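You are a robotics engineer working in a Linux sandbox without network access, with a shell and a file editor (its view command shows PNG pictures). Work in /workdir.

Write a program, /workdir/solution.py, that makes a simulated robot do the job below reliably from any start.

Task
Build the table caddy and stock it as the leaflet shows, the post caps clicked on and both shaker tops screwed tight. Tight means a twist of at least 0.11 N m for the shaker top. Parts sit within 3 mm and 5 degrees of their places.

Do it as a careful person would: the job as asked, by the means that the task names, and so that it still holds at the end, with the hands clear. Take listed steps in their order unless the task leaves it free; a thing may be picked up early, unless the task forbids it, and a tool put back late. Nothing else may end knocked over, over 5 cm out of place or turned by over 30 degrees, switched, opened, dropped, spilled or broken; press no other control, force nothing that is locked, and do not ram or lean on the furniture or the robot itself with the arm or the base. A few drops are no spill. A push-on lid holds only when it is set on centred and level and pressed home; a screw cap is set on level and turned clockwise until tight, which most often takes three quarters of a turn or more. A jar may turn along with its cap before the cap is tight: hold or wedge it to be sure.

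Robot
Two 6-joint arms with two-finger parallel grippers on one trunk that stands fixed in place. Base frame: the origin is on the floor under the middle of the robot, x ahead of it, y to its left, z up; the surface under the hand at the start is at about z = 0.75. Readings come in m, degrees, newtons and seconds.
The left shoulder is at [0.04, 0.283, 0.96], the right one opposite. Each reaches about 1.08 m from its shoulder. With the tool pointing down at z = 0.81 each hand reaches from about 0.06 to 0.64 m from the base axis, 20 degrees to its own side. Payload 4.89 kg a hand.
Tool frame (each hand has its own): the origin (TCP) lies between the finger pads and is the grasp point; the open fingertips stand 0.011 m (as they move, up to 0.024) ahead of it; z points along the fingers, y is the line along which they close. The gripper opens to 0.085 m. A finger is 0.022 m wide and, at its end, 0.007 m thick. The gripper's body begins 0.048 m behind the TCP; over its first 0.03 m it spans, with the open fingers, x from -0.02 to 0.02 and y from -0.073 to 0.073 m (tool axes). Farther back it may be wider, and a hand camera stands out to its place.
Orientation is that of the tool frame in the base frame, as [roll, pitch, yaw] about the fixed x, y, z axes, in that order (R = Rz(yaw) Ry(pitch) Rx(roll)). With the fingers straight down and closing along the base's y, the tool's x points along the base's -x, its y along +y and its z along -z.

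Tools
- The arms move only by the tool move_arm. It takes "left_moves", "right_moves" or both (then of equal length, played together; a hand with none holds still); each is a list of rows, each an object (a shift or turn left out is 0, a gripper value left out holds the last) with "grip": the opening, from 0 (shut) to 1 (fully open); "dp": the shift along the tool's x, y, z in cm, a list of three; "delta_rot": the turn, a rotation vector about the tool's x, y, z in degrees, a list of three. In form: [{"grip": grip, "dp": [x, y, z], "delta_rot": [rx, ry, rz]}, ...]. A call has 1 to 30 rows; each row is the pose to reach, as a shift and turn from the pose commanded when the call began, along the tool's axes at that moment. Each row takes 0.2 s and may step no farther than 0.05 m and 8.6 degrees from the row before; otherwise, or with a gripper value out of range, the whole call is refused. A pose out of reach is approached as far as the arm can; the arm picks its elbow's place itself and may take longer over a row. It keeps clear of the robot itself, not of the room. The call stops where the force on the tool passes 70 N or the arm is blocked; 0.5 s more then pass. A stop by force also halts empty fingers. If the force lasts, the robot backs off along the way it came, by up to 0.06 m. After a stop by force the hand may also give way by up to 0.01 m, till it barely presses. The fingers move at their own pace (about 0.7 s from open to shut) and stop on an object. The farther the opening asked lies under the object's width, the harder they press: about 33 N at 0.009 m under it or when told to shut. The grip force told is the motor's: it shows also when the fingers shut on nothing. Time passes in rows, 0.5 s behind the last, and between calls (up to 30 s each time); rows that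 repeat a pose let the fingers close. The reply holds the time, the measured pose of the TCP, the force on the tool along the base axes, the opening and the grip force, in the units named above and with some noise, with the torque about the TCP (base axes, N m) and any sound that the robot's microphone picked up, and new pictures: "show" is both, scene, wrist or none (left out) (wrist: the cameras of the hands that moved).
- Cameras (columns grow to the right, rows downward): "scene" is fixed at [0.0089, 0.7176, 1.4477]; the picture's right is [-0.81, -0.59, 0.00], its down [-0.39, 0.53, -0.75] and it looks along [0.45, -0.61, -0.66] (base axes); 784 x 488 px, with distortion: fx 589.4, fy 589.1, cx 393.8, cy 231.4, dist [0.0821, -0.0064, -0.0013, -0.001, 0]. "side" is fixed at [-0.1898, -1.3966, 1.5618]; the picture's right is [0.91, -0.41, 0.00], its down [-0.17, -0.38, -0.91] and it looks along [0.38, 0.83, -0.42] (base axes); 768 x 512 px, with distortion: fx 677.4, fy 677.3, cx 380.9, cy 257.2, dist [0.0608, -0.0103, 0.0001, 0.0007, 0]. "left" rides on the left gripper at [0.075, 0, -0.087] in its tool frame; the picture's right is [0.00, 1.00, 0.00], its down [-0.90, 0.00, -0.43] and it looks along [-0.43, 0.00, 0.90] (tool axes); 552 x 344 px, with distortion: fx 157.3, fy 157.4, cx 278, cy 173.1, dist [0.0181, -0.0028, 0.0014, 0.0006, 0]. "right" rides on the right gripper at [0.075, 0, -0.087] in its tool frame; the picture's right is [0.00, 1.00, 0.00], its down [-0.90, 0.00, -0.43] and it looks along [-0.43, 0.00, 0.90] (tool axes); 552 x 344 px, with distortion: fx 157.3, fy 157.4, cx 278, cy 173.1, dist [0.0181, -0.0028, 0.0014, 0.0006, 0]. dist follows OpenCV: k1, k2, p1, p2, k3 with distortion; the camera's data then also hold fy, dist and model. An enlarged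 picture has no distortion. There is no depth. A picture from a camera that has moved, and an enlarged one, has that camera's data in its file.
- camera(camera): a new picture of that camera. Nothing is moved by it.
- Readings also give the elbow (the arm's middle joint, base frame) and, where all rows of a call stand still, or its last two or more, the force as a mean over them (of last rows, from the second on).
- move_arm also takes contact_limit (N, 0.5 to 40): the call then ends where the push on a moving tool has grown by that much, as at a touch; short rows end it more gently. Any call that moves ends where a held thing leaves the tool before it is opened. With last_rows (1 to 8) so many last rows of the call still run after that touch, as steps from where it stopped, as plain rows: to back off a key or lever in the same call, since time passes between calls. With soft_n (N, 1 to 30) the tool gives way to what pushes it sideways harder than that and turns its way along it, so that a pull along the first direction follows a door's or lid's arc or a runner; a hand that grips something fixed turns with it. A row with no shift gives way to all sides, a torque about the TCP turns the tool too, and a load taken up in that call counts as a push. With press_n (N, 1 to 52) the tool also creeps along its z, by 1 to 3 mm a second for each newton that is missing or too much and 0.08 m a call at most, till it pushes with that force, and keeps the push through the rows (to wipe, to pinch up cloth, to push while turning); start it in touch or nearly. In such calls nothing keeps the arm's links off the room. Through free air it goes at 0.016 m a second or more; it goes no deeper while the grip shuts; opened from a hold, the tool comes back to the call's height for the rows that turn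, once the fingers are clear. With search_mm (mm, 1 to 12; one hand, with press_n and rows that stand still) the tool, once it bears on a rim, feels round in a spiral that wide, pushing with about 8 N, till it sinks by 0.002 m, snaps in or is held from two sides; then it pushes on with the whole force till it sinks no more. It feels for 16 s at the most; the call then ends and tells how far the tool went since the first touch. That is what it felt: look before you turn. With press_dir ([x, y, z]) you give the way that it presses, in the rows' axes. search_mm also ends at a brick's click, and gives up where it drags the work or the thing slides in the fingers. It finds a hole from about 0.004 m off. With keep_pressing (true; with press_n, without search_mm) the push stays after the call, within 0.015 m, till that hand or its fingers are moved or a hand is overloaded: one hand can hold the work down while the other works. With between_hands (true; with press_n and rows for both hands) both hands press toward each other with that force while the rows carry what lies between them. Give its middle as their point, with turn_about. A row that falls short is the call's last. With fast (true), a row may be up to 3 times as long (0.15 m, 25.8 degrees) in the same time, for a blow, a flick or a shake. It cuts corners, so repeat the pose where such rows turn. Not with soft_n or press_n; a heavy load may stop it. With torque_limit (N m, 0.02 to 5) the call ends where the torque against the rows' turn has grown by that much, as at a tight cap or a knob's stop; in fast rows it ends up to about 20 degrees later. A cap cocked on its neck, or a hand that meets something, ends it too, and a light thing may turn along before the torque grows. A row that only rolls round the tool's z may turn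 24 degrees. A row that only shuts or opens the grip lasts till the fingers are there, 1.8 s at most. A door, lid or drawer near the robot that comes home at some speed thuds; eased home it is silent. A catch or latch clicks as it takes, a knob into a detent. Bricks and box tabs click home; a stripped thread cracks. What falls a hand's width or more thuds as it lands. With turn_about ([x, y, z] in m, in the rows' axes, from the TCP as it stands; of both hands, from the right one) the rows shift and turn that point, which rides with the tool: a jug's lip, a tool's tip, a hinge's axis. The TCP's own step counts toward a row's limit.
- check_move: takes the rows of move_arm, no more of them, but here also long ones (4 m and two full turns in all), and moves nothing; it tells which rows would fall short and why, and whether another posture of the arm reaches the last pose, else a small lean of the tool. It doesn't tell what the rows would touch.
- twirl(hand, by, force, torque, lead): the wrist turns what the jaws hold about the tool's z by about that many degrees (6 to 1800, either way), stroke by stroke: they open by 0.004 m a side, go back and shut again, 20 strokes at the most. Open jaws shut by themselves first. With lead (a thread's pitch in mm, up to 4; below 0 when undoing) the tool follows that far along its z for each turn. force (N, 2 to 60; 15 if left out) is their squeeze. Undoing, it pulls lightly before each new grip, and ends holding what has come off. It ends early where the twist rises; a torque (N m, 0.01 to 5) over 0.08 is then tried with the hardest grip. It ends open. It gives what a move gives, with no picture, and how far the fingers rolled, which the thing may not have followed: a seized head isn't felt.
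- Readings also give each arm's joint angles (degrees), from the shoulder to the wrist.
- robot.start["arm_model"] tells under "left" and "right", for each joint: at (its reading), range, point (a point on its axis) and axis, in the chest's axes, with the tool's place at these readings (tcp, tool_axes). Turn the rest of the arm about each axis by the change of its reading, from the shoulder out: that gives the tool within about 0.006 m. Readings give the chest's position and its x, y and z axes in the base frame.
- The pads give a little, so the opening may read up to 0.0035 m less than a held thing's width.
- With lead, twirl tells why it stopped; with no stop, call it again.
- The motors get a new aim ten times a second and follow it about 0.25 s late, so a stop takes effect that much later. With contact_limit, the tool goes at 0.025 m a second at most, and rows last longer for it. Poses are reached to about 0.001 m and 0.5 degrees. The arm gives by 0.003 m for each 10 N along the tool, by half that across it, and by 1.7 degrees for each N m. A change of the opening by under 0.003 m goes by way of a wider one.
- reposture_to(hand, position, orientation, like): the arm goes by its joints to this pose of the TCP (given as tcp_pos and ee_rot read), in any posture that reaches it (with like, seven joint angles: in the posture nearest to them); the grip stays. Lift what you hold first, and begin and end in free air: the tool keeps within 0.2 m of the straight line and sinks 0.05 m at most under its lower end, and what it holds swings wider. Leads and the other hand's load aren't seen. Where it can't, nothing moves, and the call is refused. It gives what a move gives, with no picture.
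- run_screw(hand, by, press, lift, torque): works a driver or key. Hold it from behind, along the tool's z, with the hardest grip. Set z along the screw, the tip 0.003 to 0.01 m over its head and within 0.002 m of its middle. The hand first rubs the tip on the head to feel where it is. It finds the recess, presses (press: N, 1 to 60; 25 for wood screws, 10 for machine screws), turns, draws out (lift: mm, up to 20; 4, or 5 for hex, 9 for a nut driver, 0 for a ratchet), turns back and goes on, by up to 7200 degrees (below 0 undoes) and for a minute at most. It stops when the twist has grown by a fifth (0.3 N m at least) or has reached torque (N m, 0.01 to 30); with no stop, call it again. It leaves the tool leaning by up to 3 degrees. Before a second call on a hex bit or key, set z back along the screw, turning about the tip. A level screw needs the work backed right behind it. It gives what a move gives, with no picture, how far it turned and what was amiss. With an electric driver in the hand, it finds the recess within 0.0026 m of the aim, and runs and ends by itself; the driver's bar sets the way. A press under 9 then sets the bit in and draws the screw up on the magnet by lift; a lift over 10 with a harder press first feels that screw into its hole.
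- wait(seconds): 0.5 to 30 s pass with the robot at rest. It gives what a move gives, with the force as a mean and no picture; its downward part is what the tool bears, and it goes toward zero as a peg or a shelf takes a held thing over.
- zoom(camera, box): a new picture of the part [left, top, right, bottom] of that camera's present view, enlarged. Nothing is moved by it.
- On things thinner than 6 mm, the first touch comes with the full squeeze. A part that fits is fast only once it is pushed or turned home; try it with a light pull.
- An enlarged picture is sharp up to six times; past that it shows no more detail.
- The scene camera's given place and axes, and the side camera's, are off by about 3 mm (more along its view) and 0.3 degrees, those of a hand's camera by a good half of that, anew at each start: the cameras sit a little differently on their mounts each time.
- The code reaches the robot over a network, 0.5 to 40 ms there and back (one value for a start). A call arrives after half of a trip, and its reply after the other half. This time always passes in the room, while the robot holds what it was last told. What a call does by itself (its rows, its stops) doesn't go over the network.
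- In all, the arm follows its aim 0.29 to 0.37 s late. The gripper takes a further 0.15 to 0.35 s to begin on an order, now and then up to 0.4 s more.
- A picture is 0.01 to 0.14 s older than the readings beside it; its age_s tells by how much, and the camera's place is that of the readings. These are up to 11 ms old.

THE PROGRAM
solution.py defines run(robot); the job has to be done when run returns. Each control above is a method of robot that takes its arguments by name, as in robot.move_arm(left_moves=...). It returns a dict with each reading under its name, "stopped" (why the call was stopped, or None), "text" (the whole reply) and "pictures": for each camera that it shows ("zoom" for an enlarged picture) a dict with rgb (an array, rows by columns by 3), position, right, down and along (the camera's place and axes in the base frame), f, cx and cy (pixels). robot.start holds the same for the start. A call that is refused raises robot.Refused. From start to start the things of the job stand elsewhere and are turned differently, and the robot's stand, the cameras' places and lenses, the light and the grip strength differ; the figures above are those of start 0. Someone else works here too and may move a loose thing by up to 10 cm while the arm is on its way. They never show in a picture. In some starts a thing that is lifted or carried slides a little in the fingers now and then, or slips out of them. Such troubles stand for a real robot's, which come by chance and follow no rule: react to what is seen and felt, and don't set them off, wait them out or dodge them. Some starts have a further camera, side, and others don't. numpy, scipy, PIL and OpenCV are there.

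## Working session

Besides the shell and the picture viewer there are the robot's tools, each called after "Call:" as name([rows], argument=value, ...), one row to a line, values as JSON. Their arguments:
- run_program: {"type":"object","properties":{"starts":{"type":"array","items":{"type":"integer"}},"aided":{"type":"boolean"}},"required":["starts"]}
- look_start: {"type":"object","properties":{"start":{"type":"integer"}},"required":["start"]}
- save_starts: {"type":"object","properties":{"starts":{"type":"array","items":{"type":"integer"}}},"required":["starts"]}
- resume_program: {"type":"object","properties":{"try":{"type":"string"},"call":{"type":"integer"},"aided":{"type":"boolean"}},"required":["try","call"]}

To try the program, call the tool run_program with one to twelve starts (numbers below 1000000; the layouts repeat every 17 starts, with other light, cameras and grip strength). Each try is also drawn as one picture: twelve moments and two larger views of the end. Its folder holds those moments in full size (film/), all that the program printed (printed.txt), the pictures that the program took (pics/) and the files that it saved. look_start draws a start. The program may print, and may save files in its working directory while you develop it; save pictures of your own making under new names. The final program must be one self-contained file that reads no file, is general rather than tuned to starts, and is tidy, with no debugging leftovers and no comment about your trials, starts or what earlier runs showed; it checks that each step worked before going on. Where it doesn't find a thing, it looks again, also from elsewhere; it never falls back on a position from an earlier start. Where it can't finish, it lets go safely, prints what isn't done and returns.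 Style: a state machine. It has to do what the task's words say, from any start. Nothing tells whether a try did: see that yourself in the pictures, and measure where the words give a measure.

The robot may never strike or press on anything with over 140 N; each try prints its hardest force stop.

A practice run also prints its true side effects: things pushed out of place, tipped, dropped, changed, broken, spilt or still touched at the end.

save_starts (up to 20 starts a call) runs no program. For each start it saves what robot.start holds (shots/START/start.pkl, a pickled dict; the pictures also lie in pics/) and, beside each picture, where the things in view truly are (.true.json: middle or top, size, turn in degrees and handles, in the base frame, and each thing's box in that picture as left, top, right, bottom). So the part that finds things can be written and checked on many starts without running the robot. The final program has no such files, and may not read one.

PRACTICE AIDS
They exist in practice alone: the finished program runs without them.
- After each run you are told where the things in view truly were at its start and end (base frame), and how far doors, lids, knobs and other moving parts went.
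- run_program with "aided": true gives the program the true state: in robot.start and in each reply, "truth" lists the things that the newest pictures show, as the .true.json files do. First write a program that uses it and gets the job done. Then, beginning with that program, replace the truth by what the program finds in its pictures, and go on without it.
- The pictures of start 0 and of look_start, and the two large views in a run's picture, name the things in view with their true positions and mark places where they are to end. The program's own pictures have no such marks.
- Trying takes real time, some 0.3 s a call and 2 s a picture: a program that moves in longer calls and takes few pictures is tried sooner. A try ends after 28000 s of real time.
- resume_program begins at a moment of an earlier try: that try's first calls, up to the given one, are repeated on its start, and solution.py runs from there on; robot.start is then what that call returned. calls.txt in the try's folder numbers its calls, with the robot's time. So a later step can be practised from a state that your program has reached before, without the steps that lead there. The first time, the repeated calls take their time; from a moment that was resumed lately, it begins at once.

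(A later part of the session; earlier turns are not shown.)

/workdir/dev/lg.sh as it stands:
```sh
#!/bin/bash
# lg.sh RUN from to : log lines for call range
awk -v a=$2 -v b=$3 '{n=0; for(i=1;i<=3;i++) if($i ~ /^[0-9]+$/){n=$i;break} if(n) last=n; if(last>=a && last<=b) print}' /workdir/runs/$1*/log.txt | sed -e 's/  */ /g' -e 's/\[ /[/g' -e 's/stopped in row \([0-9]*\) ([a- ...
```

```bash
cd /workdir && dev/lg.sh 048_start97 540 570 200; echo; dev/lg.sh 048_start97 612 626 200;  dev/lg.sh 048_start97 645 655 200
```

```text
 > 540 match_caddy BASE sup 0.57 n 1441 d=(-0.3 0.1 -0.0) r=(-0.0 -0.0 -0.0) (532.4 103.7 749.8) yaw 180.0 tilt 0.0 
 > 542 refit_load CAP sup 0.71 n 87 d=(-0.4 0.5 0.6) r=(0.1 0.4 0.1) (647.7 51.1 858.3) yaw -89.9 tilt 0.5 
 543 815.3 r 2 True [647.2 49.5 888.8] err [1.2 0.6 -0.1] [0.1 0.3 0.1] F=[0. 0.4 -0.5] M=[0. 0. -0.01] w=24.0 
 544 817.2 r 6 contact=4 True [645. 49. 866.4] err [-1. 0.1 -0.3] [0.1 0.2 0.1] F=[-0.3 0.7 0. ] M=[0. 0.04 -0.03] w=24.0 
 545 818.0 r 1 True [645.8 48.2 865.2] err [-0.2 -0.7 -0.4] [0.1 0.3 0.1] F=[1.1 -1. 0.5] M=[-0.04 0. -0.02] w=24.0 
 546 818.9 r 1 True [645.9 49.3 864.2] err [-0.1 0.4 -0.3] [0.1 0.2 0.1] F=[0.3 -0.1 -1.3] M=[0. 0. 0.02] w=24.0 
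 547 820.2 r 3 True [645.8 49.3 863.4] err [-0.2 0.4 0. ] [0.1 -0.5 0.1] F=[0.3 -0.1 -0.1] M=[-0.01 0. 0.02] w=24.0 
!! sound 548 heard: snap
 548 823.0 r 11 contact=25 True [646. 49.1 852.9] err [-0. 0.2 10.5] [-0.1 -0.2 0.2] F=[-6.3 -1.8 20.8] M=[-0.01 0.18 0. ] w=24.0 heard: snap
 549 824.1 r 2 True [646. 49.1 852.9] err [0. 0. 0.] [-0.1 0.1 -0.1] F=[0.6 0. -2.3] M=[0.05 -0.01 -0.02] w=24.0 
 550 825.3 r 1 w29 True [646.1 48.8 854.5] err [0.1 -0.3 1.6] [-0.1 0.1 -0.1] F=[0.6 -0.3 0.3] M=[-0.02 -0.01 0. ] w=28.8 
 551 827.5 r 7 True [648. 48. 919.1] err [2. -1.1 0.2] [-0.1 0.1 -0.1] F=[-0.2 -0.1 0.4] M=[0.02 -0.01 -0.01] w=28.8 
== 551 choose 828s real 891 cpu 100 post cap
== 551 take 828s real 891 cpu 100 post cap
 > seize post cap right cost 2.9 open 38 tool (405.1 -246.2 788.5) yaw 39.0 tilt 180.0 grasp (0.0 0.0 30.7) yaw 180.0 tilt 180.0
 552 831.1 r 13 w38 True [400.9 -245.9 858.5] err [-4.2 0.3 0. ] [-0.2 -0.2 -0.1] F=[0.7 -1.2 -0.7] M=[0. 0.01 0.04] w=37.4 
 > 553 still_there CAP sup 0.91 n 63 d=(-0.2 -0.2 -0.0) r=(-0.0 0.0 0.3) (405.4 -246.1 757.8) yaw 174.4 tilt 0.0 
 554 835.4 r 18 contact=4 True [406. -245.8 787.9] err [0.9 0.4 -0.6] [-0.1 -0.1 -0.1] F=[0.1 -0.2 -1. ] M=[0. 0.04 -0.01] w=37.4 
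 555 836.2 r 1 True [407.3 -245.7 787.9] err [2.2 0.5 -0.6] [-0.1 -0.1 -0.1] F=[-0.3 -0.5 -0.3] M=[0. 0.01 0.01] w=37.4 
 556 837.1 r 1 True [405.9 -245.6 788.7] err [0.8 0.6 0.2] [0.3 0.2 0.4] F=[0.1 -0.2 -0.1] M=[0.05 0. -0.01] w=37.4 
 557 838.6 r 1 w0 True [405.9 -245.6 788.7] err [0.4 0.3 0.1] [0.1 0.1 0.2] F=[0.1 -0.9 0.3] M=[-0.01 -0.01 -0.05] w=24.0 
 558 840.3 r 5 True [404.1 -247.2 831.7] err [-1.4 -1.3 1.1] [0.1 0.1 0.2] F=[1. 0.1 -0.3] M=[0.02 0. -0.01] w=24.0 
== 558 carry 840s real 898 cpu 101 post cap
 559 845.4 r 21 True [418.9 157. 891.4] err [1.4 -1.8 1.7] [0.2 -0.1 0. ] F=[-0.5 1. 0.1] M=[-0.02 0. 0.03] w=23.3 
== 559 fit 845s real 903 cpu 101 post cap
 > 560 still_there BASE sup 0.51 n 478 d=(0.8 -0.5 0.1) r=(0.0 -0.2 0.1) (531.6 104.3 749.9) yaw -179.9 tilt 0.3 
 > 561 refit_load CAP sup 0.81 n 46 d=(-0.7 0.3 0.4) r=(-0.1 0.9 -0.0) (419.3 157.2 860.9) yaw -30.0 tilt 0.9 
 562 846.7 r 2 True [418.5 158.1 890.3] err [0.9 -0.3 -0.5] [-0.3 0. -0.1] F=[0.3 0. -0.3] M=[-0.01 -0.01 -0.01] w=23.3 
 563 848.5 r 6 contact=4 True [417.3 158.2 865.9] err [-0.3 -0.2 -1.7] [-0.2 -0. -0.1] F=[0. 0.3 -0.4] M=[0. -0.01 0.01] w=23.3 
 564 849.4 r 1 True [417.3 158.2 866. ] err [-0.3 -0.2 -0.5] [-0.3 0. -0.1] F=[0.2 0.4 0.3] M=[0.02 -0.01 0. ] w=23.3 
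 565 850.2 r 1 True [417.9 158.7 864.8] err [0.3 0.3 -0.6] [-0.3 0. -0.1] F=[0.2 -0.3 -0.1] M=[0. 0.01 0. ] w=23.3 
 566 851.5 r 3 True [418. 159. 863.9] err [0.4 0.6 -0.4] [0.4 -0.1 -0.1] F=[-0.3 -0.5 -1.1] M=[0.01 0.01 0.02] w=23.3 
!! sound 567 heard: snap
 567 854.5 r 11 contact=25 False [417. 158.3 854.5] err [-0.6 -0.1 11.2] [-0. -0.1 -0.1] F=[0.5 0.1 1. ] M=[0.01 0.05 -0.01] w=23.3 heard: snap | STOP11 touch
 568 855.6 r 2 True [416.9 158.3 854.5] err [-0.1 0. 0. ] [0.1 -0.1 0. ] F=[0.2 -0.3 0.2] M=[-0.02 0.01 -0.02] w=23.3 
 569 856.9 r 1 w28 True [416.9 158.2 854.5] err [-0.1 -0.1 0. ] [0.1 -0.1 0. ] F=[-0.4 0.4 0.5] M=[0.04 -0.05 -0.03] w=28.0 
 570 859.0 r 7 True [417.4 158.7 913.2] err [0.4 0.4 -1.3] [0.1 -0.1 0. ] F=[0.3 0.4 -0.2] M=[-0.03 0. 0. ] w=28.0 
== 570 choose 859s real 916 cpu 101 post cap
== 570 take 859s real 916 cpu 101 post cap

 612 927.0 r 11 True [417.2 52.3 890.3] err [-1.1 3.3 1. ] [-0.2 0.3 -0.1] F=[0.4 0.7 -0.5] M=[-0.03 0.01 0.01] w=23.5 
== 612 fit 927s real 974 cpu 107 post cap
 613 928.9 l 3 True [596.4 341.6 1068.8] err [4.5 -1.6 1.5] [0.2 -0.1 0.2] F=[0.1 0.2 0. ] M=[0.01 -0.01 0.02] w=33.9 
 > 615 match_caddy BASE sup 0.59 n 1251 d=(-0.1 0.2 0.0) r=(0.0 0.0 0.0) (532.3 103.5 749.9) yaw -180.0 tilt 0.0 
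 > 617 refit_load CAP sup 0.60 n 87 d=(0.5 0.1 0.1) r=(0.2 -0.8 -0.0) (417.2 52.0 859.9) yaw -60.1 tilt 0.8 
 618 930.7 r 2 True [418. 49.3 890.2] err [-0.5 0.5 0.4] [-0. -0.3 -0.1] F=[0.3 0. -0.9] M=[0.05 -0.02 0. ] w=23.5 
 619 932.5 r 6 contact=4 True [419.8 48.5 867. ] err [1.3 -0.3 -0.6] [-0. -0.3 -0.1] F=[-0.9 -0.2 0.1] M=[0. 0.01 0.02] w=23.5 
 620 933.4 r 1 True [419.8 48.3 865.7] err [1.3 -0.5 -0.8] [-0. -0.3 -0.1] F=[0. -0.5 0.8] M=[-0.02 0.01 0. ] w=23.5 
 621 934.2 r 1 True [418.8 48.4 865.6] err [0.3 -0.4 0.2] [-0.1 -0.4 -0.1] F=[0.4 0.1 2.3] M=[0.01 -0.02 0.02] w=23.5 
 622 935.5 r 3 True [419.1 48.3 865.5] err [0.6 -0.5 1.2] [-0. 0.3 -0.1] F=[0.3 0.4 5. ] M=[-0.04 0.02 0. ] w=23.5 
 623 937.9 r 11 contact=25 False [417.8 48.8 861.3] err [-0.7 -0. 18. ] [0.1 0.1 0.3] F=[1.2 1.1 2.6] M=[0.01 -0.02 -0.04] w=21.9 STOP10 touch
 624 940.5 r 12 contact=35 False [418.2 49.1 861.2] err [-0.3 0.3 21.9] [0.1 0. -0. ] F=[0.1 0.5 1.8] M=[0.01 -0.03 0.02] w=21.9 STOP10 touch
!! 624 Trouble: the post cap did not click on.
== 624 recover 940s real 989 cpu 109 post cap
 625 941.8 l 1 w40 True [596.5 341.6 1068.7] err [4.6 -1.6 1.4] [0.2 -0.1 0.2] F=[0. -0.1 0.1] M=[0.04 -0.03 -0.02] w=39.9 
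 626 942.9 l 2 True [596.5 341.6 1068.7] err [4.6 -1.6 1.4] [0.2 -0.1 0.2] F=[0.5 0.1 -0.2] M=[0.04 -0.01 -0.05] w=39.9 
 > 645 match_caddy BASE sup 0.54 n 1573 d=(-0.1 -0.1 0.0) r=(-0.0 -0.0 -0.1) (532.5 103.6 749.9) yaw 180.0 tilt 0.0 
 > 647 refit_load CAP sup 0.67 n 75 d=(-0.3 0.3 0.4) r=(0.1 0.6 0.0) (418.9 51.5 860.0) yaw -75.1 tilt 0.6 
 648 979.4 r 2 True [418.1 50.1 889.9] err [-0.1 1.4 0.6] [0.2 -0.2 -0. ] F=[-0.9 -0.8 0. ] M=[0.01 -0.03 0.02] w=23.5 
 649 981.2 r 6 contact=4 True [418.5 49. 865.9] err [0.3 0.3 -1.2] [0.2 -0.2 -0. ] F=[0.3 0.2 0.8] M=[0. 0.02 -0.04] w=23.5 
 650 982.1 r 1 True [418.6 49.1 865.4] err [0.4 0.4 -0.6] [-0.1 0.2 -0. ] F=[-0.4 0.2 0.4] M=[0.01 0.02 -0.02] w=23.5 
 651 983.0 r 1 True [418.6 49.1 865.6] err [0.4 0.4 0.7] [-0.1 0.2 -0. ] F=[0.5 0.8 2.6] M=[-0.03 0. 0.01] w=23.5 
 652 984.2 r 3 True [418.5 49.1 865.6] err [0.3 0.4 1.8] [0.2 -0.2 -0. ] F=[-0.4 -0.9 4.9] M=[-0.03 0.01 0.01] w=23.5 
 653 986.7 r 11 contact=25 False [418.5 50.1 861.4] err [0.3 1.4 18.6] [0.3 -0.1 -0. ] F=[1.2 0.9 2.3] M=[0.03 -0.03 0.02] w=21.9 STOP10 touch
 654 989.3 r 12 contact=35 False [418. 49.7 861.2] err [-0.2 1. 22.4] [-0.2 -0.3 -0. ] F=[1.6 2.1 2.6] M=[0.03 -0.01 0. ] w=21.9 STOP10 touch
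!! 654 Trouble: the post cap did not click on.
== 654 recover 989s real 1033 cpu 113 post cap
 655 990.3 l 1 w46 True [286.2 154.8 1108.8] err [3.7 -1.2 2.1] [-0.1 -0.1 0.1] F=[0.6 0. 0.5] M=[0.01 0. -0.01] w=46.1 
```

```bash
cd /workdir && grep -n "refit_load CAP\|heard\|Trouble" runs/048_start101/log.txt | cut -c1-170; dev/lg.sh 048_start101 474 487 200; dev/lg.sh 048_start101 504 517 200
```

```text
385: > 415 refit_load CAP sup 0.79 n 47 d=(0.2 0.1 -1.5) r=(-0.1 0.6 0.0) (409.3 247.5 857.9) yaw 61.9 tilt 0.8 
391:!! sound 421 heard: snap
392:    421 613.7 r 11  contact=25 True [407.9 246.3 855.3] err [ 0.1  0.4 10.3] [ 0.   0.1 -0. ] F=[-3.  -4.7 21.5] M=[-0.16  0.07  0.01] w=23.0 heard: snap
423: > 442 refit_load CAP sup 0.76 n 54 d=(0.7 0.1 -0.7) r=(0.0 0.1 0.0) (515.3 250.8 858.3) yaw 122.3 tilt 0.0 
429:!! sound 448 heard: snap
430:    448 676.7 r 11  contact=25 True [517.6 250.6 854. ] err [-0.   0.7  9.9] [ 0.3 -0.  -0.1] F=[-3.6  1.  19.6] M=[-0.06  0.08  0.  ] w=23.8 heard: snap
446: > 459 refit_load CAP sup 0.68 n 54 d=(-0.3 0.5 0.1) r=(-0.1 0.6 0.0) (414.2 18.2 858.4) yaw 77.0 tilt 0.7 
452:!! sound 465 heard: snap
453:    465 704.9 r 11  contact=25 False [416.6  19.6 854.6] err [ 0.   0.2 10.8] [-0.2 -0.2  0.1] F=[ 0.7  0.1 -0.1] M=[-0.02  0.   -0.03] w=23.5 heard: snap | stopped i
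470: > 479 refit_load CAP sup 0.63 n 81 d=(-0.1 -0.6 -0.4) r=(-0.3 1.0 0.0) (524.8 24.2 858.7) yaw 91.9 tilt 1.1 
478:!! 486 Trouble: the post cap did not click on.
505: > 509 refit_load CAP sup 0.71 n 86 d=(0.1 -0.2 0.4) r=(-0.0 0.1 0.0) (525.3 23.1 858.7) yaw 92.0 tilt 0.2 
513:!! 516 Trouble: the post cap did not click on.
540: > 539 refit_load CAP sup 0.54 n 113 d=(0.3 -0.0 -0.4) r=(0.1 -1.2 -0.0) (524.9 23.3 858.0) yaw 32.1 tilt 1.2 
548:!! 546 Trouble: the post cap did not click on.
575: > 569 refit_load CAP sup 0.72 n 82 d=(0.2 0.1 -0.1) r=(0.1 0.6 -0.0) (525.9 22.6 859.2) yaw -12.9 tilt 0.5 
583:!! 576 Trouble: the post cap did not click on.
610: > 599 refit_load CAP sup 0.72 n 66 d=(-0.1 -0.2 0.4) r=(0.1 0.5 -0.0) (525.8 22.6 858.0) yaw -28.2 tilt 0.5 
618:!! 606 Trouble: the post cap did not click on.
 474 723.6 r 8 True [524.6 15.3 889.5] err [-0.5 1.6 0.3] [0. 0.1 -0. ] F=[-0.2 0.4 0.2] M=[0.03 0.03 -0.01] w=22.5 
== 474 fit 724s real 814 cpu 100 post cap
 475 726.8 l 12 True [678.8 239.5 1106.3] err [0.5 -0.6 0.3] [0.2 -0.1 0.1] F=[0.2 -0.1 0. ] M=[0. 0.01 -0.01] w=10.0 
 > 477 match_caddy BASE sup 0.57 n 1400 d=(-0.1 -0.3 0.0) r=(0.0 0.0 0.0) (466.2 134.8 749.8) yaw -88.0 tilt 0.0 
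 > 479 refit_load CAP sup 0.63 n 81 d=(-0.1 -0.6 -0.4) r=(-0.3 1.0 0.0) (524.8 24.2 858.7) yaw 91.9 tilt 1.1 
 480 728.6 r 2 True [525.1 13.3 889.5] err [0.3 0.3 0.2] [-0. 0.2 -0. ] F=[0.5 0.2 -1.1] M=[-0.03 0.01 0.01] w=22.5 
 481 730.4 r 6 contact=4 True [525.4 13.5 867. ] err [0.6 0.5 -0.5] [-0. 0.2 -0. ] F=[-0.3 -0.3 0.2] M=[0. 0.01 0. ] w=22.5 
 482 731.2 r 1 True [525.2 13.3 866.2] err [0.4 0.3 -0.2] [-0. 0.2 -0. ] F=[0.3 0.8 -0.3] M=[-0.01 0.01 0.02] w=22.5 
 483 732.1 r 1 True [524.7 12.6 866. ] err [-0.1 -0.4 0.7] [0.1 0.1 0. ] F=[-0.4 1.2 1.7] M=[0.05 -0.03 0.04] w=22.5 
 484 733.3 r 3 True [524.8 12.5 866. ] err [0. -0.5 1.8] [0.1 0.1 0. ] F=[-0.2 0. 4.7] M=[0.04 0.01 0.02] w=22.5 
 485 735.7 r 11 contact=25 False [526. 13.4 862.5] err [1.2 0.4 19.3] [0.4 -0.3 0. ] F=[0.2 0.4 -0.5] M=[0.02 -0.01 -0.01] w=21.9 STOP9 touch
 486 738.6 r 12 contact=35 False [525.8 13.1 859.6] err [1. 0.1 20.4] [0.2 -0.1 0.2] F=[0.2 -0.7 2.6] M=[0.01 0. -0.01] w=21.9 STOP12 touch
!! 486 Trouble: the post cap did not click on.
== 486 recover 739s real 831 cpu 101 post cap
 487 739.9 l 1 w16 True [678.8 239.6 1106.5] err [0.4 -0.4 0.4] [0.2 -0.2 0.1] F=[0.7 0.4 -0.1] M=[0.02 -0.02 0.01] w=16.0 
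 504 769.3 r 11 True [525.1 22.3 889. ] err [0.5 0.2 -0.6] [0. 0. 0.] F=[0.1 0.2 -0.3] M=[0.02 0.01 -0.03] w=22.7 
== 504 fit 769s real 856 cpu 103 post cap
 505 770.6 l 3 True [678.7 239.5 1105.9] err [0.2 -0.7 0.4] [0.2 -0.2 0.1] F=[0. 0. 0.] M=[-0.02 -0.02 0. ] w=16.0 
 > 507 match_caddy BASE sup 0.57 n 1398 d=(0.1 -0.1 0.0) r=(0.0 0.0 0.0) (466.1 134.7 749.9) yaw -88.0 tilt 0.0 
 > 509 refit_load CAP sup 0.71 n 86 d=(0.1 -0.2 0.4) r=(-0.0 0.1 0.0) (525.3 23.1 858.7) yaw 92.0 tilt 0.2 
 510 772.4 r 2 True [525.1 22.3 888.9] err [0.7 0.4 -0.6] [-0.1 -0. 0. ] F=[-0.5 -0.7 0.1] M=[0.03 -0.01 -0.01] w=22.7 
 511 774.3 r 6 contact=4 True [524.4 22.2 866.9] err [0. 0.3 -0.5] [-0.1 -0.1 0. ] F=[0.1 -0.4 0.3] M=[0. -0.02 -0.03] w=22.7 
 512 775.1 r 1 True [524.3 22.2 865.9] err [-0.1 0.3 -0.4] [-0.1 -0. 0. ] F=[-0.6 0.2 0.2] M=[0.02 0. 0. ] w=22.7 
 513 775.9 r 1 True [524.4 22.2 865.8] err [0. 0.3 0.6] [-0.1 -0.1 0. ] F=[-0.1 -0.5 1.7] M=[-0.01 0.01 -0.02] w=22.7 
 514 777.2 r 3 True [524.4 22.2 865.8] err [0. 0.3 1.7] [-0.1 -0.1 0. ] F=[0. -0.5 4.5] M=[-0.05 0.01 0. ] w=22.7 
 515 779.8 r 11 contact=25 False [524.4 22.6 861.3] err [0. 0.7 18.2] [0.3 0.1 0. ] F=[0.3 0.8 1.8] M=[0.02 0.01 0.04] w=21.9 STOP10 touch
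 516 782.5 r 12 contact=35 False [525.1 22.6 861.3] err [0.7 0.7 22.2] [-0. 0.2 0. ] F=[-0.9 1.8 2.2] M=[0. -0.02 0. ] w=21.9 STOP11 touch
!! 516 Trouble: the post cap did not click on.
== 516 recover 782s real 871 cpu 104 post cap
 517 783.7 l 1 w22 True [678.7 240.5 1106.1] err [0.2 0.3 0.6] [0.2 -0.2 0.1] F=[-0.5 -0.2 1.1] M=[0. -0.01 0. ] w=21.8 
```

```bash
cd /workdir && cat dev/src/30_parts.py
```

```text
# ------------------------------------------------------------ the kit's parts

POST = (114, 54.5)
FLOOR, WALL, STUD = 18, 73, 81
SHOULDER, TIGHT, NECK = 64.3, 66.2, 78
MAT_TOP = 8 * MM
CORNERS = list(itertools.product((-1, 1), repeat=2))


def seat(x, y, z=FLOOR, yaw=0):
    return shift(x * MM, y * MM, z * MM) @ spin(Z, yaw)


def base_shape():
    shape = Shape()
    shape.block((-125, -65.8, 0), (125, 65.8, FLOOR), corner=1, radius=1, ends=(1,))
    for a, b in CORNERS:
        for u0, v0, u1, v1 in [(-4.25, -4.25, 9, 9), (-9, 3, -4.25, 9), (3, -9, 9, -4.25), (-9, -9, -3, -3)]:
            shape.block((a * (POST[0] + u0), b * (POST[1] + v0), FLOOR), (a * (POST[0] + u1), b * (POST[1] + v1), WALL), ends=(1,))
        shape.cylinder(3.45, WALL, STUD, radius=1.9, ends=(1,), x=a * POST[0], y=b * POST[1])
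    return shape.finish()


def board_shape(right_half):
    """A board from the right half of its outline, which runs from the foot to the top."""
    shape = Shape()
    shape.plate(right_half + [(-x, z) for x, z in reversed(right_half)], 5)
    shape.solid((-max(right_half)[0], -2.5, 0), (max(right_half)[0], 2.5, 55))
    return shape


def handle_shape():
    shape = board_shape([(111, 0), (111, 27.5), (117, 27.5), (117, 0), (127, 0), (127, 55), (61.5, 55), (61.5, 27.5),
                         (55.5, 27.5), (55.5, 55), (47.5, 55), (47.5, 135), (32.5, 150)])
    shape.plate([(-35, 112), (-35, 136), (35, 136), (35, 112)], 5)
    shape.solid((-47.5, -2.5, 55), (47.5, 2.5, 139))
    shape.solid((-39, -2.5, 139), (39, 2.5, 150))
    return shape.finish()


def pot_shape(neck, top, bore=None):
    shape = Shape(3)
    shape.block((-20.4, -20.4, 0), (20.4, 20.4, SHOULDER), corner=5.8, radius=0.7)
    if top > NECK:
        shape.rim((0, 0, SHOULDER), bore, (-1, 0), (0, 1))
        shape.solid((-neck, -neck, SHOULDER), (neck, neck, top), neck)
    else:
        shape.cylinder(neck, SHOULDER, top, radius=0.4 if bore else 1.4, ends=(1,))
        if bore:
            shape.rim((0, 0, top), bore, (-1, 0), (0, 1))
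    return shape.finish()


def lid_shape(r, side, crown, top, bore, crease):
    """A cylinder, bored from below, that tapers to a flat crown."""
    shape, slope = Shape(2), (top - side, r - crown)
    shape.cylinder(r, 0, side, ends=(-1,))
    shape.rim((0, 0, 0), bore, (-1, 0), (0, -1))
    shape.rim((0, 0, side), r, (1, 0), slope)
    shape.rim((0, 0, top), crown, slope, (0, 1), radius=crease)
    shape.solid((-crown, -crown, side), (crown, crown, top), crown)
    return shape.finish()


def shaker_shape():
    """A pot with its top screwed on."""
    shape = Shape(3)
    shape.block((-20.4, -20.4, 0), (20.4, 20.4, SHOULDER), corner=5.8, radius=0.7)
    shape.add(TOP.shape, seat(0, 0, TIGHT))
    return shape.finish()


def box_shape(length, width, height, radius=0.5, spacing=5):
    shape = Shape(spacing)
    shape.block((-length / 2, -width / 2, 0), (length / 2, width / 2, height), corner=radius, radius=radius)
    return shape.finish()


def mat_shape():
    """The mat.  Fingertips may brush it, so its solid is lower than its edges."""
    shape = box_shape(258, 258, MAT_TOP / MM, spacing=8)
    shape.solids.clear()
    shape.solid((-129, -129, 0), (129, 129, 5))
    return shape.finish()


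def rack_shape(boards):
    """The rack with its cheeks; with boards, as it looks when full."""
    shape = Shape(6)
    shape.block((-129.5, -108.5, 0), (129.5, 108.5, 8), ends=(1,))
    for kind, x, y in RACK:
        if boards:
            shape.add(kind.shape, seat(x, y, 8))
        else:
            for side in (-1, 1):
                shape.solid((x - 34, y + side * 3.5, 8), (x + 34, y + side * 10, 21))
    return shape.finish()


class Kind:
    """A kind of thing: its shape, its colour, and the size of the blob that it makes from above.

    A colour is given by the middle and width of log(red / green) and log(blue / green), and by bounds
    on the log brightness, all taken relative to the room."""

    def __init__(self, name, shape, colour, blob, tint=0.5, flips=()):
        self.name, self.shape, self.colour, self.blob, self.tint = name, shape, colour, blob * MM, tint
        self.flips = np.array([turned(np.eye(4), np.radians(flip), shape.middle) for flip in [0 * Z, *flips]])
        inside = np.random.default_rng(0).uniform(shape.low, shape.high, (20000, 3))
        self.inside = inside[shape.distance(inside) < -1.5 * MM][:40]
        self.sparse, gaps = [], np.ones(len(shape.skin))
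        while len(self.sparse) < 110:
            self.sparse.append(gaps.argmax())
            gaps = np.minimum(gaps, norm(shape.skin - shape.skin[gaps.argmax()]))

    def righted(self, T):
        """Of the poses that look the same as T, the most upright."""
        return T @ self.flips[np.argmin(tilt(T @ self.flips).round())]


WALNUT, OAK = (0.25, 0.08, -0.14, 0.1, -9, 9), (0.21, 0.08, -0.34, 0.1, -9, 9)
SLATE = (-0.1, 0.05, 0.12, 0.06, -9, 9)
BASE = Kind("base", base_shape(), WALNUT, 60)
MAT = Kind("mat", mat_shape(), SLATE, 90)
LONG = Kind("long board", board_shape([(109.5, 0), (109.5, 55)]).finish(), OAK, 30, flips=[180 * Y])
END = Kind("end board", board_shape([(50, 0), (50, 55), (3, 55), (3, 27.5)]).finish(), OAK, 25)
HANDLE = Kind("handle", handle_shape(), OAK, 40)
DIVIDER = Kind("divider", board_shape([(3, 27.5), (3, 0), (51.5, 0), (51.5, 55)]).finish(), WALNUT, 25)
CAP = Kind("post cap", lid_shape(12, 10.8, 8.3, 14.5, 3.7, 2.6), (0.2, 0.12, -0.9, 0.3, -9, 9), 8)
TOP = Kind("shaker top", lid_shape(17.5, 13.2, 14.55, 16.3, 14, 0.3), (-0.02, 0.06, 0.06, 0.08, 0.15, 9), 10)
SALT = Kind("salt pot", pot_shape(13.1, NECK, 10.8), (0, 0.05, 0.03, 0.06, 0.2, 9), 15)
PEPPER = Kind("pepper pot", pot_shape(13.1, NECK, 10.8), (0, 0.12, 0.05, 0.12, -9, -0.1), 15, tint=0.2)
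SHAKER = Kind("shaker", shaker_shape(), SALT.colour, 15)
CHILLI = Kind("chilli pot", pot_shape(16.7, 76.7), (0.72, 0.3, -0.02, 0.14, -9, 9), 15)
PICKS = Kind("toothpick pot", pot_shape(13, 80, 15), (-0.4, 0.15, 0.33, 0.13, -9, 9), 15)
WAD = Kind("napkin wad", box_shape(104, 38, 104), (0.04, 0.04, -0.05, 0.05, 0.1, 9), 22, flips=[90 * Y, 180 * Y, 270 * Y])
CARTON = Kind("sugar carton", box_shape(101.8, 38.9, 67.5), (-0.49, 0.13, -0.35, 0.13, -9, 9), 22, flips=[180 * Y])
LEAFLET, LEAFLET_LEAN = Kind("leaflet", box_shape(150, 426, 300, spacing=12), WAD.colour, 90), 31
RACK = [(DIVIDER, -68, -86), (DIVIDER, 68, -86), (END, -68, -43), (END, 68, -43), (LONG, 0, 0), (LONG, 0, 43), (HANDLE, 0, 86)]
EMPTY_RACK = Kind("rack", rack_shape(False), SLATE, 70)
FULL_RACK = Kind("rack", rack_shape(True), (0.22, 0.08, -0.3, 0.14, -9, 9), 70)
FULL_RACK.inside = np.vstack([kind.inside[:8] + np.array([x, y, 8]) * MM for kind, x, y in RACK])
FLAT, POTS, LIDS = (BASE, MAT, EMPTY_RACK, FULL_RACK), (SALT, PEPPER, CHILLI, PICKS, SHAKER), (CAP, TOP)
BOARDS, PACKS, FIXED = (LONG, END, HANDLE, DIVIDER), (WAD, CARTON), (LONG, END, HANDLE, CAP)

# The leaflet's steps; each lists its parts with their seats in the frame of the base.
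STEPS = [
    [(LONG, seat(0, b * POST[1])) for b in (1, -1)],
    [(END, seat(a * POST[0], 0, yaw=90)) for a in (1, -1)],
    [(HANDLE, seat(0, 0))],
    [(DIVIDER, seat(a * 58.5, 0, yaw=90)) for a in (1, -1)],
    [(CAP, seat(a * POST[0], b * POST[1], WALL)) for a, b in CORNERS],
    [(kind, seat(a * 84.4, b * 25.6)) for kind, (a, b) in zip((SALT, CHILLI, PEPPER, PICKS), CORNERS)],
    [(TOP, seat(a * 84.4, -25.6, FLOOR + TIGHT)) for a in (-1, 1)],
    [(CARTON, seat(0, -27.25))],
    [(WAD, seat(0, 27.25))]]
```

```bash
cd /workdir && cat dev/src/45_find.py dev/src/67_finder.py
```

```text
# ------------------------------------------------------------ finding a thing

RANDOM = np.random.default_rng(0)
QUARTER_TURNS = pose(Rotation.create_group("O").as_matrix())
CELL = 0.004
GRID = np.stack(np.meshgrid(np.arange(0.16, 1.0, CELL), np.arange(-0.72, 0.76, CELL), [TABLE], indexing="ij"), -1)[:, :, 0]


def cells(points):
    """The cells of GRID under the points."""
    index = np.round((points[..., :2] - GRID[0, 0, :2]) / CELL).astype(int)
    return np.clip(index[..., 0], 0, GRID.shape[0] - 1), np.clip(index[..., 1], 0, GRID.shape[1] - 1)


def relief(sweeps):
    """Heights above the table (NaN where unseen), from stereo between successive views of sweeps along y."""
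    layer, pixel, votes = 0.008, 1.7 * MM, np.zeros((*GRID.shape[:2], 36), np.float32)
    matcher = cv2.StereoSGBM_create(-4, 64, 5, P1=400, P2=3000, disp12MaxDiff=1, uniquenessRatio=12,
                                    speckleWindowSize=60, speckleRange=1, mode=cv2.STEREO_SGBM_MODE_HH)
    for sweep in sweeps:
        for pair in itertools.pairwise(sorted(sweep, key=lambda view: view.eye[1])):
            first, second = pair
            plane = np.stack(np.meshgrid(np.arange(0.1, 1.05, pixel), first.eye[1] + np.arange(-0.32, 0.32, pixel),
                                         [TABLE], indexing="ij"), -1)[:, :, 0]
            pixels = [view.project(plane).astype(np.float32) for view in pair]
            flats = [cv2.remap(view.tone, uv, None, cv2.INTER_LINEAR) for view, uv in zip(pair, pixels)]
            both = first.within(pixels[0]) & second.within(pixels[1])
            parallax = matcher.compute(*(cv2.convertScaleAbs(f, alpha=110 / np.median(f[both])) for f in flats)) / 16 * pixel
            keep = first.within(pixels[0], 6) & (parallax > -3 * pixel)
            keep &= second.within(second.project(plane - parallax[..., None] * Y), 6)
            rise = parallax[keep] / (parallax[keep] + second.eye[1] - first.eye[1])
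            points = plane[keep] + rise[:, None] * (first.eye - plane[keep])
            hits = np.zeros(votes.shape, np.uint8)
            hits[(*cells(points), np.clip(np.round((points[:, 2] - TABLE) / layer).astype(int), 0, 35))] = 1
            votes += ndimage.maximum_filter(hits, (1, 1, 3))
    solid = ndimage.uniform_filter(votes, (3, 3, 1)) > 1.7
    heights = solid.any(2) * np.maximum(34 - np.argmax(solid[..., ::-1], 2), 0) * layer
    covered = sum(view.within(view.project(GRID)) for sweep in sweeps for view in sweep) > 3
    return np.where(covered | solid.any(2), heights, np.nan)


def find_leaflet(heights):
    """The pose of the leaflet with the space behind it, as a list of one or none.  It shows in the relief as a long slope."""
    def densest(values, width):
        marks = np.arange(-1, 1, 0.002)
        counts = np.searchsorted(np.sort(values), marks + width / 2) - np.searchsorted(np.sort(values), marks - width / 2)
        return counts.max(), marks[counts == counts.max()].mean()

    points = (GRID + heights[..., None] * Z)[(heights > 0.018) & (GRID[..., 0] > 0.6)]
    leans = shift(z=TABLE) @ spin(Z, np.arange(-25, 26)) @ spin(Y, LEAFLET_LEAN)
    lean = max(leans, key=lambda T: densest(apply(inv(T), points)[:, 0], 0.01)[0])
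    local, size = apply(inv(lean), points), LEAFLET.shape.high
    depth = densest(local[:, 0], 0.01)[1]
    count, middle = densest(local[np.abs(local[:, 0] - depth) < 0.005, 1], 2 * size[1])
    return [lean @ shift(depth + size[0], middle, depth * math.tan(math.radians(LEAFLET_LEAN)))] * int(count > 150)


def blobs(kind, views, heights):
    """Spots on the table, likeliest first, where the views agree on a blob of the kind's colour (and height)."""
    middle = min(kind.shape.middle[2] + 4 * MM, 0.04)
    share, seen = 0, 0
    for view in views:
        pixels = view.project(GRID + middle * Z)
        share, seen = share + view.sample(view.likeness(kind.colour), pixels), seen + view.within(pixels)
    share = share / np.maximum(seen, 1)
    if kind in (*POTS, TOP):
        share += 0.6 * (np.abs(heights - 0.02) < 0.015 if kind is TOP else np.abs(heights - 0.065) < 0.035)
    size = kind.blob / CELL
    blob = ndimage.gaussian_filter(share, 0.7 * size) - 0.8 * ndimage.gaussian_filter(share, 2.2 * size)
    peaks = (blob == ndimage.maximum_filter(blob, int(1 + 2 * size))) & (blob > 0.03) & (GRID[..., 1] < 0.62) & (np.abs(GRID[..., 0] - 0.5) < 0.3)
    return (GRID[peaks] + middle * Z)[np.argsort(-blob[peaks])]


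def facing(views, point, count=4):
    """Up to count views, spread over those that show the point."""
    shown = sorted((view for view in views if view.within(view.project(point), 15)), key=lambda view: view.eye[1])
    return [shown[k] for k in np.unique(np.linspace(0, len(shown) - 1, count).round().astype(int))] if shown else []


def resemblance(kind, poses, views):
    """A score for each pose, near 1 for the true one.  A thing is likelier to stand than to lean or lie."""
    batches = np.array_split(poses, 1 + len(poses) // 1000)
    edges, shown, within, inside, around, outline = np.hstack([sum(view.resemblance(kind, batch) for view in views) for batch in batches])
    contrast = within / np.maximum(inside, 40) - around / np.maximum(outline, 20)
    return edges / np.maximum(shown, 60) + kind.tint * contrast - 0.04 * np.minimum(tilt(poses) / 15, 1)


def colouring(kind, T, views):
    """From 0 to 1: how much of the thing has the colour of its kind."""
    within, inside = sum(view.resemblance(kind, T[None]) for view in views)[2:4, 0]
    return within / max(inside, 1)


def stands_out(kind, T, heights):
    """From 0 to 1: how well the relief rises with the thing and falls off around it."""
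    within, middle = apply(T, kind.inside), at(T, kind.shape.middle)
    around = middle + (kind.shape.reach + 0.008) * apply(spin(Z, np.arange(0, 360, 15)), X[None])[:, 0]
    return np.mean(heights[cells(within)] > within[:, 2] - TABLE - 0.007) * np.mean(~(heights[cells(around)] > middle[2] - TABLE + 0.012))


def grounded(shape, poses, highest=0.02):
    """The poses, raised or lowered till the thing's lowest point is on the table, or at most so high above it."""
    foot = apply(poses, shape.hull)[..., 2].min(-1) - TABLE
    return moved(poses, (np.clip(foot, 0, highest) - foot)[..., None] * Z)


def jostled(shape, poses, free):
    motion = RANDOM.standard_normal((len(poses), 6)) @ free.T
    return moved(turned(poses, motion[:, 3:], at(poses, shape.middle)), motion[:, :3])


def breed(kind, poses, views, free, resting=True):
    """Breed the likeliest of the poses for some rounds, with ever smaller changes.  Gives the best score and pose."""
    for size in 0.62 ** np.arange(6):
        scores = resemblance(kind, poses, views)
        best = poses[np.argsort(-scores)[:int(5 + 35 * size)]]
        young = jostled(kind.shape, np.repeat(best, 400 // len(best), 0), free * size)
        if resting:
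            rolled = best[0] @ shift(*kind.shape.middle) @ QUARTER_TURNS @ shift(*-kind.shape.middle)
            young = grounded(kind.shape, np.concatenate([young, rolled]))
        poses = np.concatenate([best, young])
    return scores.max(), kind.righted(best[0])


def search(kind, spot, views, enough=9.0):
    """The best score and pose of a thing that stands, leans or lies near a spot."""
    count, results = 6000 if kind in FLAT else 1200, []
    rests = [np.eye(4), spin(X, RANDOM.uniform(10, 50, count)) @ spin(Z, 90 * RANDOM.integers(0, 4, count)),
             RANDOM.choice(QUARTER_TURNS[tilt(QUARTER_TURNS) > 45], count)]
    for rest in rests[:1] if kind in FLAT else rests:
        poses = spin(Z, RANDOM.uniform(0, 360, count)) @ rest @ shift(*-kind.shape.middle)
        poses = grounded(kind.shape, moved(poses, spot + RANDOM.normal(0, 0.3 * kind.blob + MM, (count, 3))), 0)
        if kind in FLAT:
            results.append(breed(kind, poses, views, freedom((10, 10, 0), (0, 0, 6))))
        else:
            results.append(breed(kind, moved(poses, Z * 8 * MM * RANDOM.integers(0, 2, (count, 1))), views, freedom(3, 7)))
        if results[-1][0] > enough:
            break
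    return max(results, key=lambda result: result[0])


def best_fit(shape, starts, views, free, others, reaches=(10, 6, 4, 3)):
    """The best of the fits from several starts; the first start has a small lead."""
    rough = [fit(shape, T, views, free, others, reaches[:-1]) for T in starts]
    best = max(range(len(rough)), key=lambda k: rough[k].support + 0.02 * (k == 0))
    return fit(shape, rough[best].pose, views, free, others, reaches[-1:] * 2)


def level(shape, T):
    """The pose with its most nearly level face made level, resting on the nearest of the usual supports."""
    up = T[:3, np.argmax(np.abs(T[2, :3]))]
    T = turned(T, swing(up * np.sign(up[2]), Z), at(T, shape.middle))
    rises = TABLE + np.array([0, MAT_TOP, FLOOR * MM]) - apply(T, shape.hull)[:, 2].min()
    return moved(T, Z * rises[np.argmin(np.abs(rises))])


def identify(kind, guess, views, others):
    """The best fit of a loose thing near a guessed pose, from close views."""
    shape, reaches = kind.shape, (10, 6, 4, 3, 2)
    if kind in BOARDS and tilt(guess) < 4:
        standing = fit(shape, guess, views, freedom((2, 1, 0.3), (2, 0.02, 0.7), guess), others, reaches)
        if standing.support > 0.6:
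            return standing
    finds = [search(kind, at(guess, shape.middle), views, 0.9)]
    if apply(guess, shape.hull)[:, 2].min() > TABLE + 0.02:
        finds.append(breed(kind, jostled(shape, np.repeat([guess], 1200, 0), freedom(6, 25)), views, freedom(3, 7), resting=False))
    found = max(finds, key=lambda result: result[0])[1]
    starts = [found, level(shape, found), guess]
    if kind in LIDS:
        leans = spin(Z, np.arange(0, 360, 45))[:, None] @ spin(Y, np.array([25, 50, 90, 145]))
        starts += list(shift(*at(found, shape.middle)) @ leans.reshape(-1, 4, 4) @ shift(*-shape.middle))
    if kind in (*LIDS, END, DIVIDER):
        starts += [moved(turned(found, math.pi * found[:3, 1], at(found, shape.middle)), Z * rise * MM) for rise in (-3, 0, 3)]
    fits = [fit(shape, T, views, freedom(3, 10 if kind in LIDS else 3), others, reaches) for T in starts]
    best = max(fits, key=lambda result: result.support - 0.03 * (tilt(kind.righted(result.pose)) > 60))
    resting = level(shape, best.pose)
    if norm(apply(resting, shape.hull) - apply(best.pose, shape.hull)).max() < 4 * MM:
        resting = fit(shape, resting, views, freedom((2, 2, 0.2), (0.1, 0.1, 3)), others, reaches[1:])
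        best = resting if resting.support > best.support - 0.05 else best
    return best._replace(pose=kind.righted(best.pose))


def detect(kind, views, heights, taken, tries, least=0.3):
    """Likely poses of things of a kind, with their scores, best first, away from the (shape, pose) pairs that are taken."""
    def vacant(point):
        return kind in FLAT or all(shape.distance(at(inv(T), point)[None])[0] > 3 * MM for shape, T in taken)

    found = []
    for spot in [spot for spot in blobs(kind, views, heights) if vacant(spot) and facing(views, spot)][:tries]:
        near = facing(views, spot)
        score, T = search(kind, spot, near, 0.9)
        if kind is FULL_RACK:
            slots = [T @ spin(Z, turn) @ shift(y=slot * 43 * MM) for turn in (0, 180) for slot in (-2, -1, 0, 1, 2)]
            score, T = max((breed(kind, S[None], near, freedom((6, 6, 0), (0, 0, 3))) for S in slots), key=lambda result: result[0])
        if kind in (*POTS, *LIDS, CARTON):
            score += 0.3 * (stands_out(kind, T, heights) - 0.7)
        found.append((score, T))
    kept = []
    for score, T in sorted(found, key=lambda entry: -entry[0]):
        middle = at(T, kind.shape.middle)
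        if score > least and vacant(middle) and all(norm((middle - at(S, kind.shape.middle))[:2]) > 0.02 for _, S in kept):
            kept.append((score, T))
    return kept


# ------------------------------------------------------ keeping track of the parts

KIT = {CARTON: 1, WAD: 1, CHILLI: 1, SALT: 1, PICKS: 1, PEPPER: 1, TOP: 2, CAP: 4}
SWEEPS = (0.53, 0.4, 0.66)


class Finder(Body):
    """Finding the parts, and measuring how they lie: on the table, in the hand and in the caddy."""

    def __init__(self, robot):
        super().__init__(robot)
        self.base = Part(BASE, spin(Z, -90))
        self.parts = self.world.parts
        self.parts.append(self.base)

    def loose(self, *kinds):
        return [part for part in self.parts if part.loose and part.kind in kinds]

    def screens(self, *parts):
        """What may hide the parts: all others but those that are merely suspected."""
        return self.world.shapes(*parts, *(other for other in self.loose(*KIT) if not other.sure))

    def looks(self, part):
        """The shape that a part shows, and what may hide it.  The base shows as one with the parts that are fixed on it."""
        members = [other for other in self.parts if part is self.base and other.seat is not None and other.kind in FIXED]
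        shape = Shape()
        for kind, T in [(part.kind, np.eye(4)), *((member.kind, member.seat) for member in members)]:
            shape.add(kind.shape, T)
        return shape.finish(), self.screens(part, *members)

    def sweep(self, x, y=None):
        """Look down from a row of places across the whole table, or about y.  Gives the pictures and the relief."""
        rows = [(arm, 0.04 + arm.side * np.arange(-0.04, 0.61, 0.08)) for arm in self.arms]
        if y is not None:
            rows = [(next(arm for arm in self.handiest((x, y)) if not arm.load), y + np.arange(-0.2, 0.21, 0.08))]
        sweeps = []
        for arm, ys in rows:
            self.park(self.world.other(arm))
            R = (spin(Z, 90 * arm.side) @ DOWN)[:3, :3]
            poses = pose(R, np.outer(ys, Y) + (x, 0, 1.24) - R @ CAMERA[:3, 3])
            sweeps.append([])
            for T in poses[arm.slack(poses) > 2]:
                if self.has_room(arm, T, 0.02):
                    self.travel(arm, T, rest=2)
                    sweeps[-1].append(self.zoom(arm, (140, 0, 416, 172)))
            if y is None:
                arm.camera.cast = np.median(np.vstack([view.hues[::4, 150:400:4, :2] for view in sweeps[-1]]), (0, 1))
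        heights = relief(sweeps)
        self.world.note_relief(heights)
        return sum(sweeps, []), heights

    def move_caddy(self, T):
        """Take the base to be at a new pose, with all that sits on it."""
        change, self.base.pose = T @ inv(self.base.pose), T
        for part in self.parts:
            if part.seat is not None:
                part.pose = change @ part.pose

    def find_base(self):
        """Sweep the table till the base is found, and calibrate the cameras on it.  Gives the last sweep."""
        for x in SWEEPS:
            views, heights = self.sweep(x)
            for _, T in detect(BASE, views, heights, [], 2):
                self.base.pose = T if heading(T) < 0 else T @ spin(Z, 180)
                self.world.note_relief()
                result = self.calibrate(self.base)
                if result.support > 0.45:
                    self.base.pose, self.base.sure = result.pose, True
                    return views, heights
                for arm in self.arms:
                    arm.camera.mount = np.zeros(6)
        raise Trouble("the base is not to be seen")

    def match_caddy(self, views, play):
        """The best fit of the caddy to some pictures: where it was, or some play (mm) from there."""
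        if not views:
            raise Trouble("the caddy cannot be looked at")
        (shape, screens), before = self.looks(self.base), self.base.pose
        poses = jostled(shape, np.repeat([before], 200 * play, 0), freedom((play, play, 0), (0, 0, play / 2)))
        found = breed(Kind("caddy", shape, WALNUT, 60, tint=0), poses, views, freedom((10, 10, 0), (0, 0, 5)), resting=False)[1]
        screens = screens if self.base.sure else ()
        return best_fit(shape, [before, found], views, freedom((2, 2, 0.02), (0, 0, 1)), screens, (12, 8, 5, 3))

    def take_stock(self, views, heights):
        """Put on the model what a sweep shows of the leaflet, the rack, the mat and the loose parts."""
        self.parts += [Part(LEAFLET, T, sure=True) for T in find_leaflet(self.world.heights)]
        for kind, tries in ((FULL_RACK, 3), (MAT, 1)):
            for _, T in detect(kind, views, heights, [], tries)[:1]:
                T = fit(kind.shape, T, facing(views, T[:3, 3], 6), freedom((4, 4, 0.3), (0.01, 0.01, 2)), (), (6, 4, 3, 2)).pose
                self.parts += [Part(MAT, T)] if kind is MAT else [Part(EMPTY_RACK, T), *(Part(board, T @ seat(x, y, 8)) for board, x, y in RACK)]
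        for kind, count in KIT.items():
            taken = [(part.kind.shape, part.pose) for part in self.parts if part.kind not in FLAT]
            self.parts += [Part(kind, T) for _, T in detect(kind, views, heights, taken, count + 6)[:count]]
        self.world.note_relief()

    def study(self, part):
        """Look closely at a loose part from two sides.  If it is not there, it is struck from the model."""
        kind, views = part.kind, []
        radius = max(0.05, kind.shape.reach * (0.75 if kind in BOARDS else 1) + 0.012)
        points = apply(part.pose, kind.inside[:8]) * (1, 1, 0) + part.hull[:, 2].max() * Z
        for side in (1, -1):
            if kind in BOARDS and tilt(part.pose) < 45:
                directions = [way for way in bearings((62,), 15) if side * way @ part.pose[:3, 1] > 0.35]
            else:
                directions = [way for way in OVERHEAD if all(way @ unit(view.eye - part.middle) < 0.92 for view in views)]
            arm = self.go_to_see(points, radius, directions, (0.26, 0.33), [part])
            views += [self.peek(arm, part.middle, radius)] if arm else []
        if views:
            result = identify(kind, part.pose, views, self.screens(part))
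            part.pose = result.pose
            rivals = [other for other in self.parts if other is not part and other.kind not in FLAT and part.clashes(other)]
            colour = 1 if kind in BOARDS else colouring(kind, part.pose, views)
            possible = result.count > 30 and not any(other.sure for other in rivals)
            part.likeness = possible * min(result.support / (0.52 if kind in LIDS else 0.42), colour / 0.2)
            part.sure = part.likeness > 1
        for phantom in rivals if part.sure else [part]:
            self.parts.remove(phantom)
        self.world.note_relief()
        return part.sure

    def seek(self, kind, near=None):
        """Sweep the table, first near a point, till a further part of the kind is found and confirmed, or nearly so."""
        rows, misses = [(x, None) for x in SWEEPS], []
        if near is not None:
            rows.insert(0, (np.clip(near[0], *SWEEPS[1:]), np.clip(near[1], -0.4, 0.4)))
        for row in rows:
            views, heights = self.sweep(*row)
            taken = [(part.kind.shape, part.pose) for part in self.parts if part.kind not in FLAT and (part.sure or part.kind is kind)]
            suspects = [Part(kind, T) for _, T in detect(kind, views, heights, taken, 12, least=0.1)]
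            for part in [part for part in suspects if all(norm(part.middle - miss.middle) > 0.015 for miss in misses)][:4]:
                misses.append(part)
                self.parts.append(part)
                if self.study(part):
                    return part
        for part in sorted(misses, key=lambda miss: -miss.likeness):
            if part.likeness > 0.8:
                part.sure = True
                self.parts.append(part)
                return part
        raise Trouble(f"a {kind.name} is not to be found")

    def confirm(self, part):
        """The part, measured afresh if there is any doubt; or another of its kind, if it has gone."""
        if part.sure or self.study(part):
            return part
        found = self.seek(part.kind, part.middle)
        found.failures = part.failures
        return found

    def still_there(self, arm, part, point, radius=0.05):
        """Whether a last look, from where the hand is, shows the part's edges near a point where they are expected."""
        shape, screens = self.looks(part)
        result = fit(shape, part.pose, [self.peek(arm, point, radius)], freedom((2, 2, 0.1), (0.1, 0.1, 2)), screens, (10, 6, 4, 3))
        least, most = (0.45, 2 * MM) if part is self.base else (0.3, 2.5 * MM)
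        return result.count < 12 or (result.support > least and norm(at(result.pose @ inv(part.pose), point) - point) < most)

    def caddy_views(self, arm):
        return [self.peek(arm, at(self.base.pose, (x, 0, 0.055)), 0.095) for x in (-0.065, 0.065)]

    def refit_base(self, views):
        result = self.match_caddy(views, 15)
        if result.support < 0.3 or norm(apply(result.pose, BASE.shape.hull) - self.base.hull).max() > 0.012:
            self.base.sure = False
            raise Trouble("the caddy is not where it was")
        self.move_caddy(result.pose)

    def refit_load(self, arm, watcher=None):
        """Measure how the load sits in the fingers, by the hand's own camera and that of a watching arm.  Tells whether it could."""
        part = arm.load
        shape, lookers = part.kind.shape, [looker for looker in (arm, watcher) if looker]
        views = [self.peek(looker, part.middle, shape.reach + 0.012) for looker in lookers]
        free = freedom((3, 0.3, 3), (0.2, 3, 0.2), arm.tcp)
        starts = [part.pose, breed(part.kind, part.pose[None], views, 2 * free, resting=False)[1]]
        result = best_fit(shape, starts, views, free, self.screens(part), (14, 8, 5, 3))
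        if measured := result.support > (0.52 if part.kind is CAP else 0.3):
            part.pose, part.grasp = result.pose, part.grasp._replace(tool=inv(result.pose) @ arm.tcp)
        return measured

    def watch(self, part, also=np.zeros((0, 3))):
        """Bring the free hand's camera to where it sees a face of the held part, and some further points.  Gives its arm, if any."""
        points = np.vstack([apply(part.pose, part.kind.inside[:8]), also])
        directions = ASLANT[np.abs(ASLANT @ part.pose[:3, 1]) > 0.35]
        return self.go_to_see(points, 0.09, directions, (0.32, 0.42), [part, self.base])

    def view_caddy(self, parts):
        """Pictures of the caddy and close ones of some parts in it, from both sides of its handle.  The base is measured afresh."""
        views, close, all_round = [], [], np.vstack([bearings((66,), 15), bearings((55,), 15)])
        for side in (1, -1):
            points = apply(self.base.pose, [(x, side * 0.03, 0.09) for x in (-0.1, -0.075, 0.075, 0.1)])
            directions = all_round[side * all_round @ self.base.pose[:3, 1] > 0.25]
            if arm := self.go_to_see(points, 0.09, directions, (0.3, 0.38), [part for part in self.parts if not part.loose]):
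                views += self.caddy_views(arm)
                close += [self.peek(arm, part.middle + 0.02 * Z, part.kind.shape.reach) for part in parts]
        self.refit_base(views)
        return close or views

    def examine(self, part, views):
        """Measure a part in the caddy.  Tells whether it is there at all."""
        nominal = self.base.pose @ part.seat
        starts, reaches = [nominal], (7, 5, 3, 2)
        if part.kind in POTS:
            starts, reaches = nominal @ spin(Z, np.array([0, -7, 7, -14, 14, -21, 21, -28, 28])), (15, 9, 5, 3, 2)
        elif part.kind in PACKS:
            starts, reaches = [nominal @ shift(x * MM, y * MM) for x, y in ((0, 0), (4, 0), (-4, 0), (0, 4), (0, -4))], (9, 5, 3, 2)
        elif part.kind is DIVIDER:
            starts = nominal @ spin(Z, np.array([0, -7, 7]))
        result = best_fit(part.kind.shape, starts, views, freedom((2, 2, 0.3), (0.05, 0.05, 3), nominal), self.screens(part), reaches)
        if result.count > 20:
            part.pose = result.pose
        return result.count <= 20 or result.support > 0.3

    def found_seated(self, part):
        """Whether a close look shows a part in its place in the caddy after all; if not, it counts as loose again."""
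        seat, part.seat, part.sure = part.seat, None, False
        if self.study(part) and norm((part.pose - self.base.pose @ seat)[:3, 3]) < 0.009 and tilt(part.pose) < 5:
            part.seat = seat
            part.pose = min(part.pose @ turns(part.kind), key=lambda T: angle_between(T, self.base.pose @ seat))
        return part.seat is not None
```

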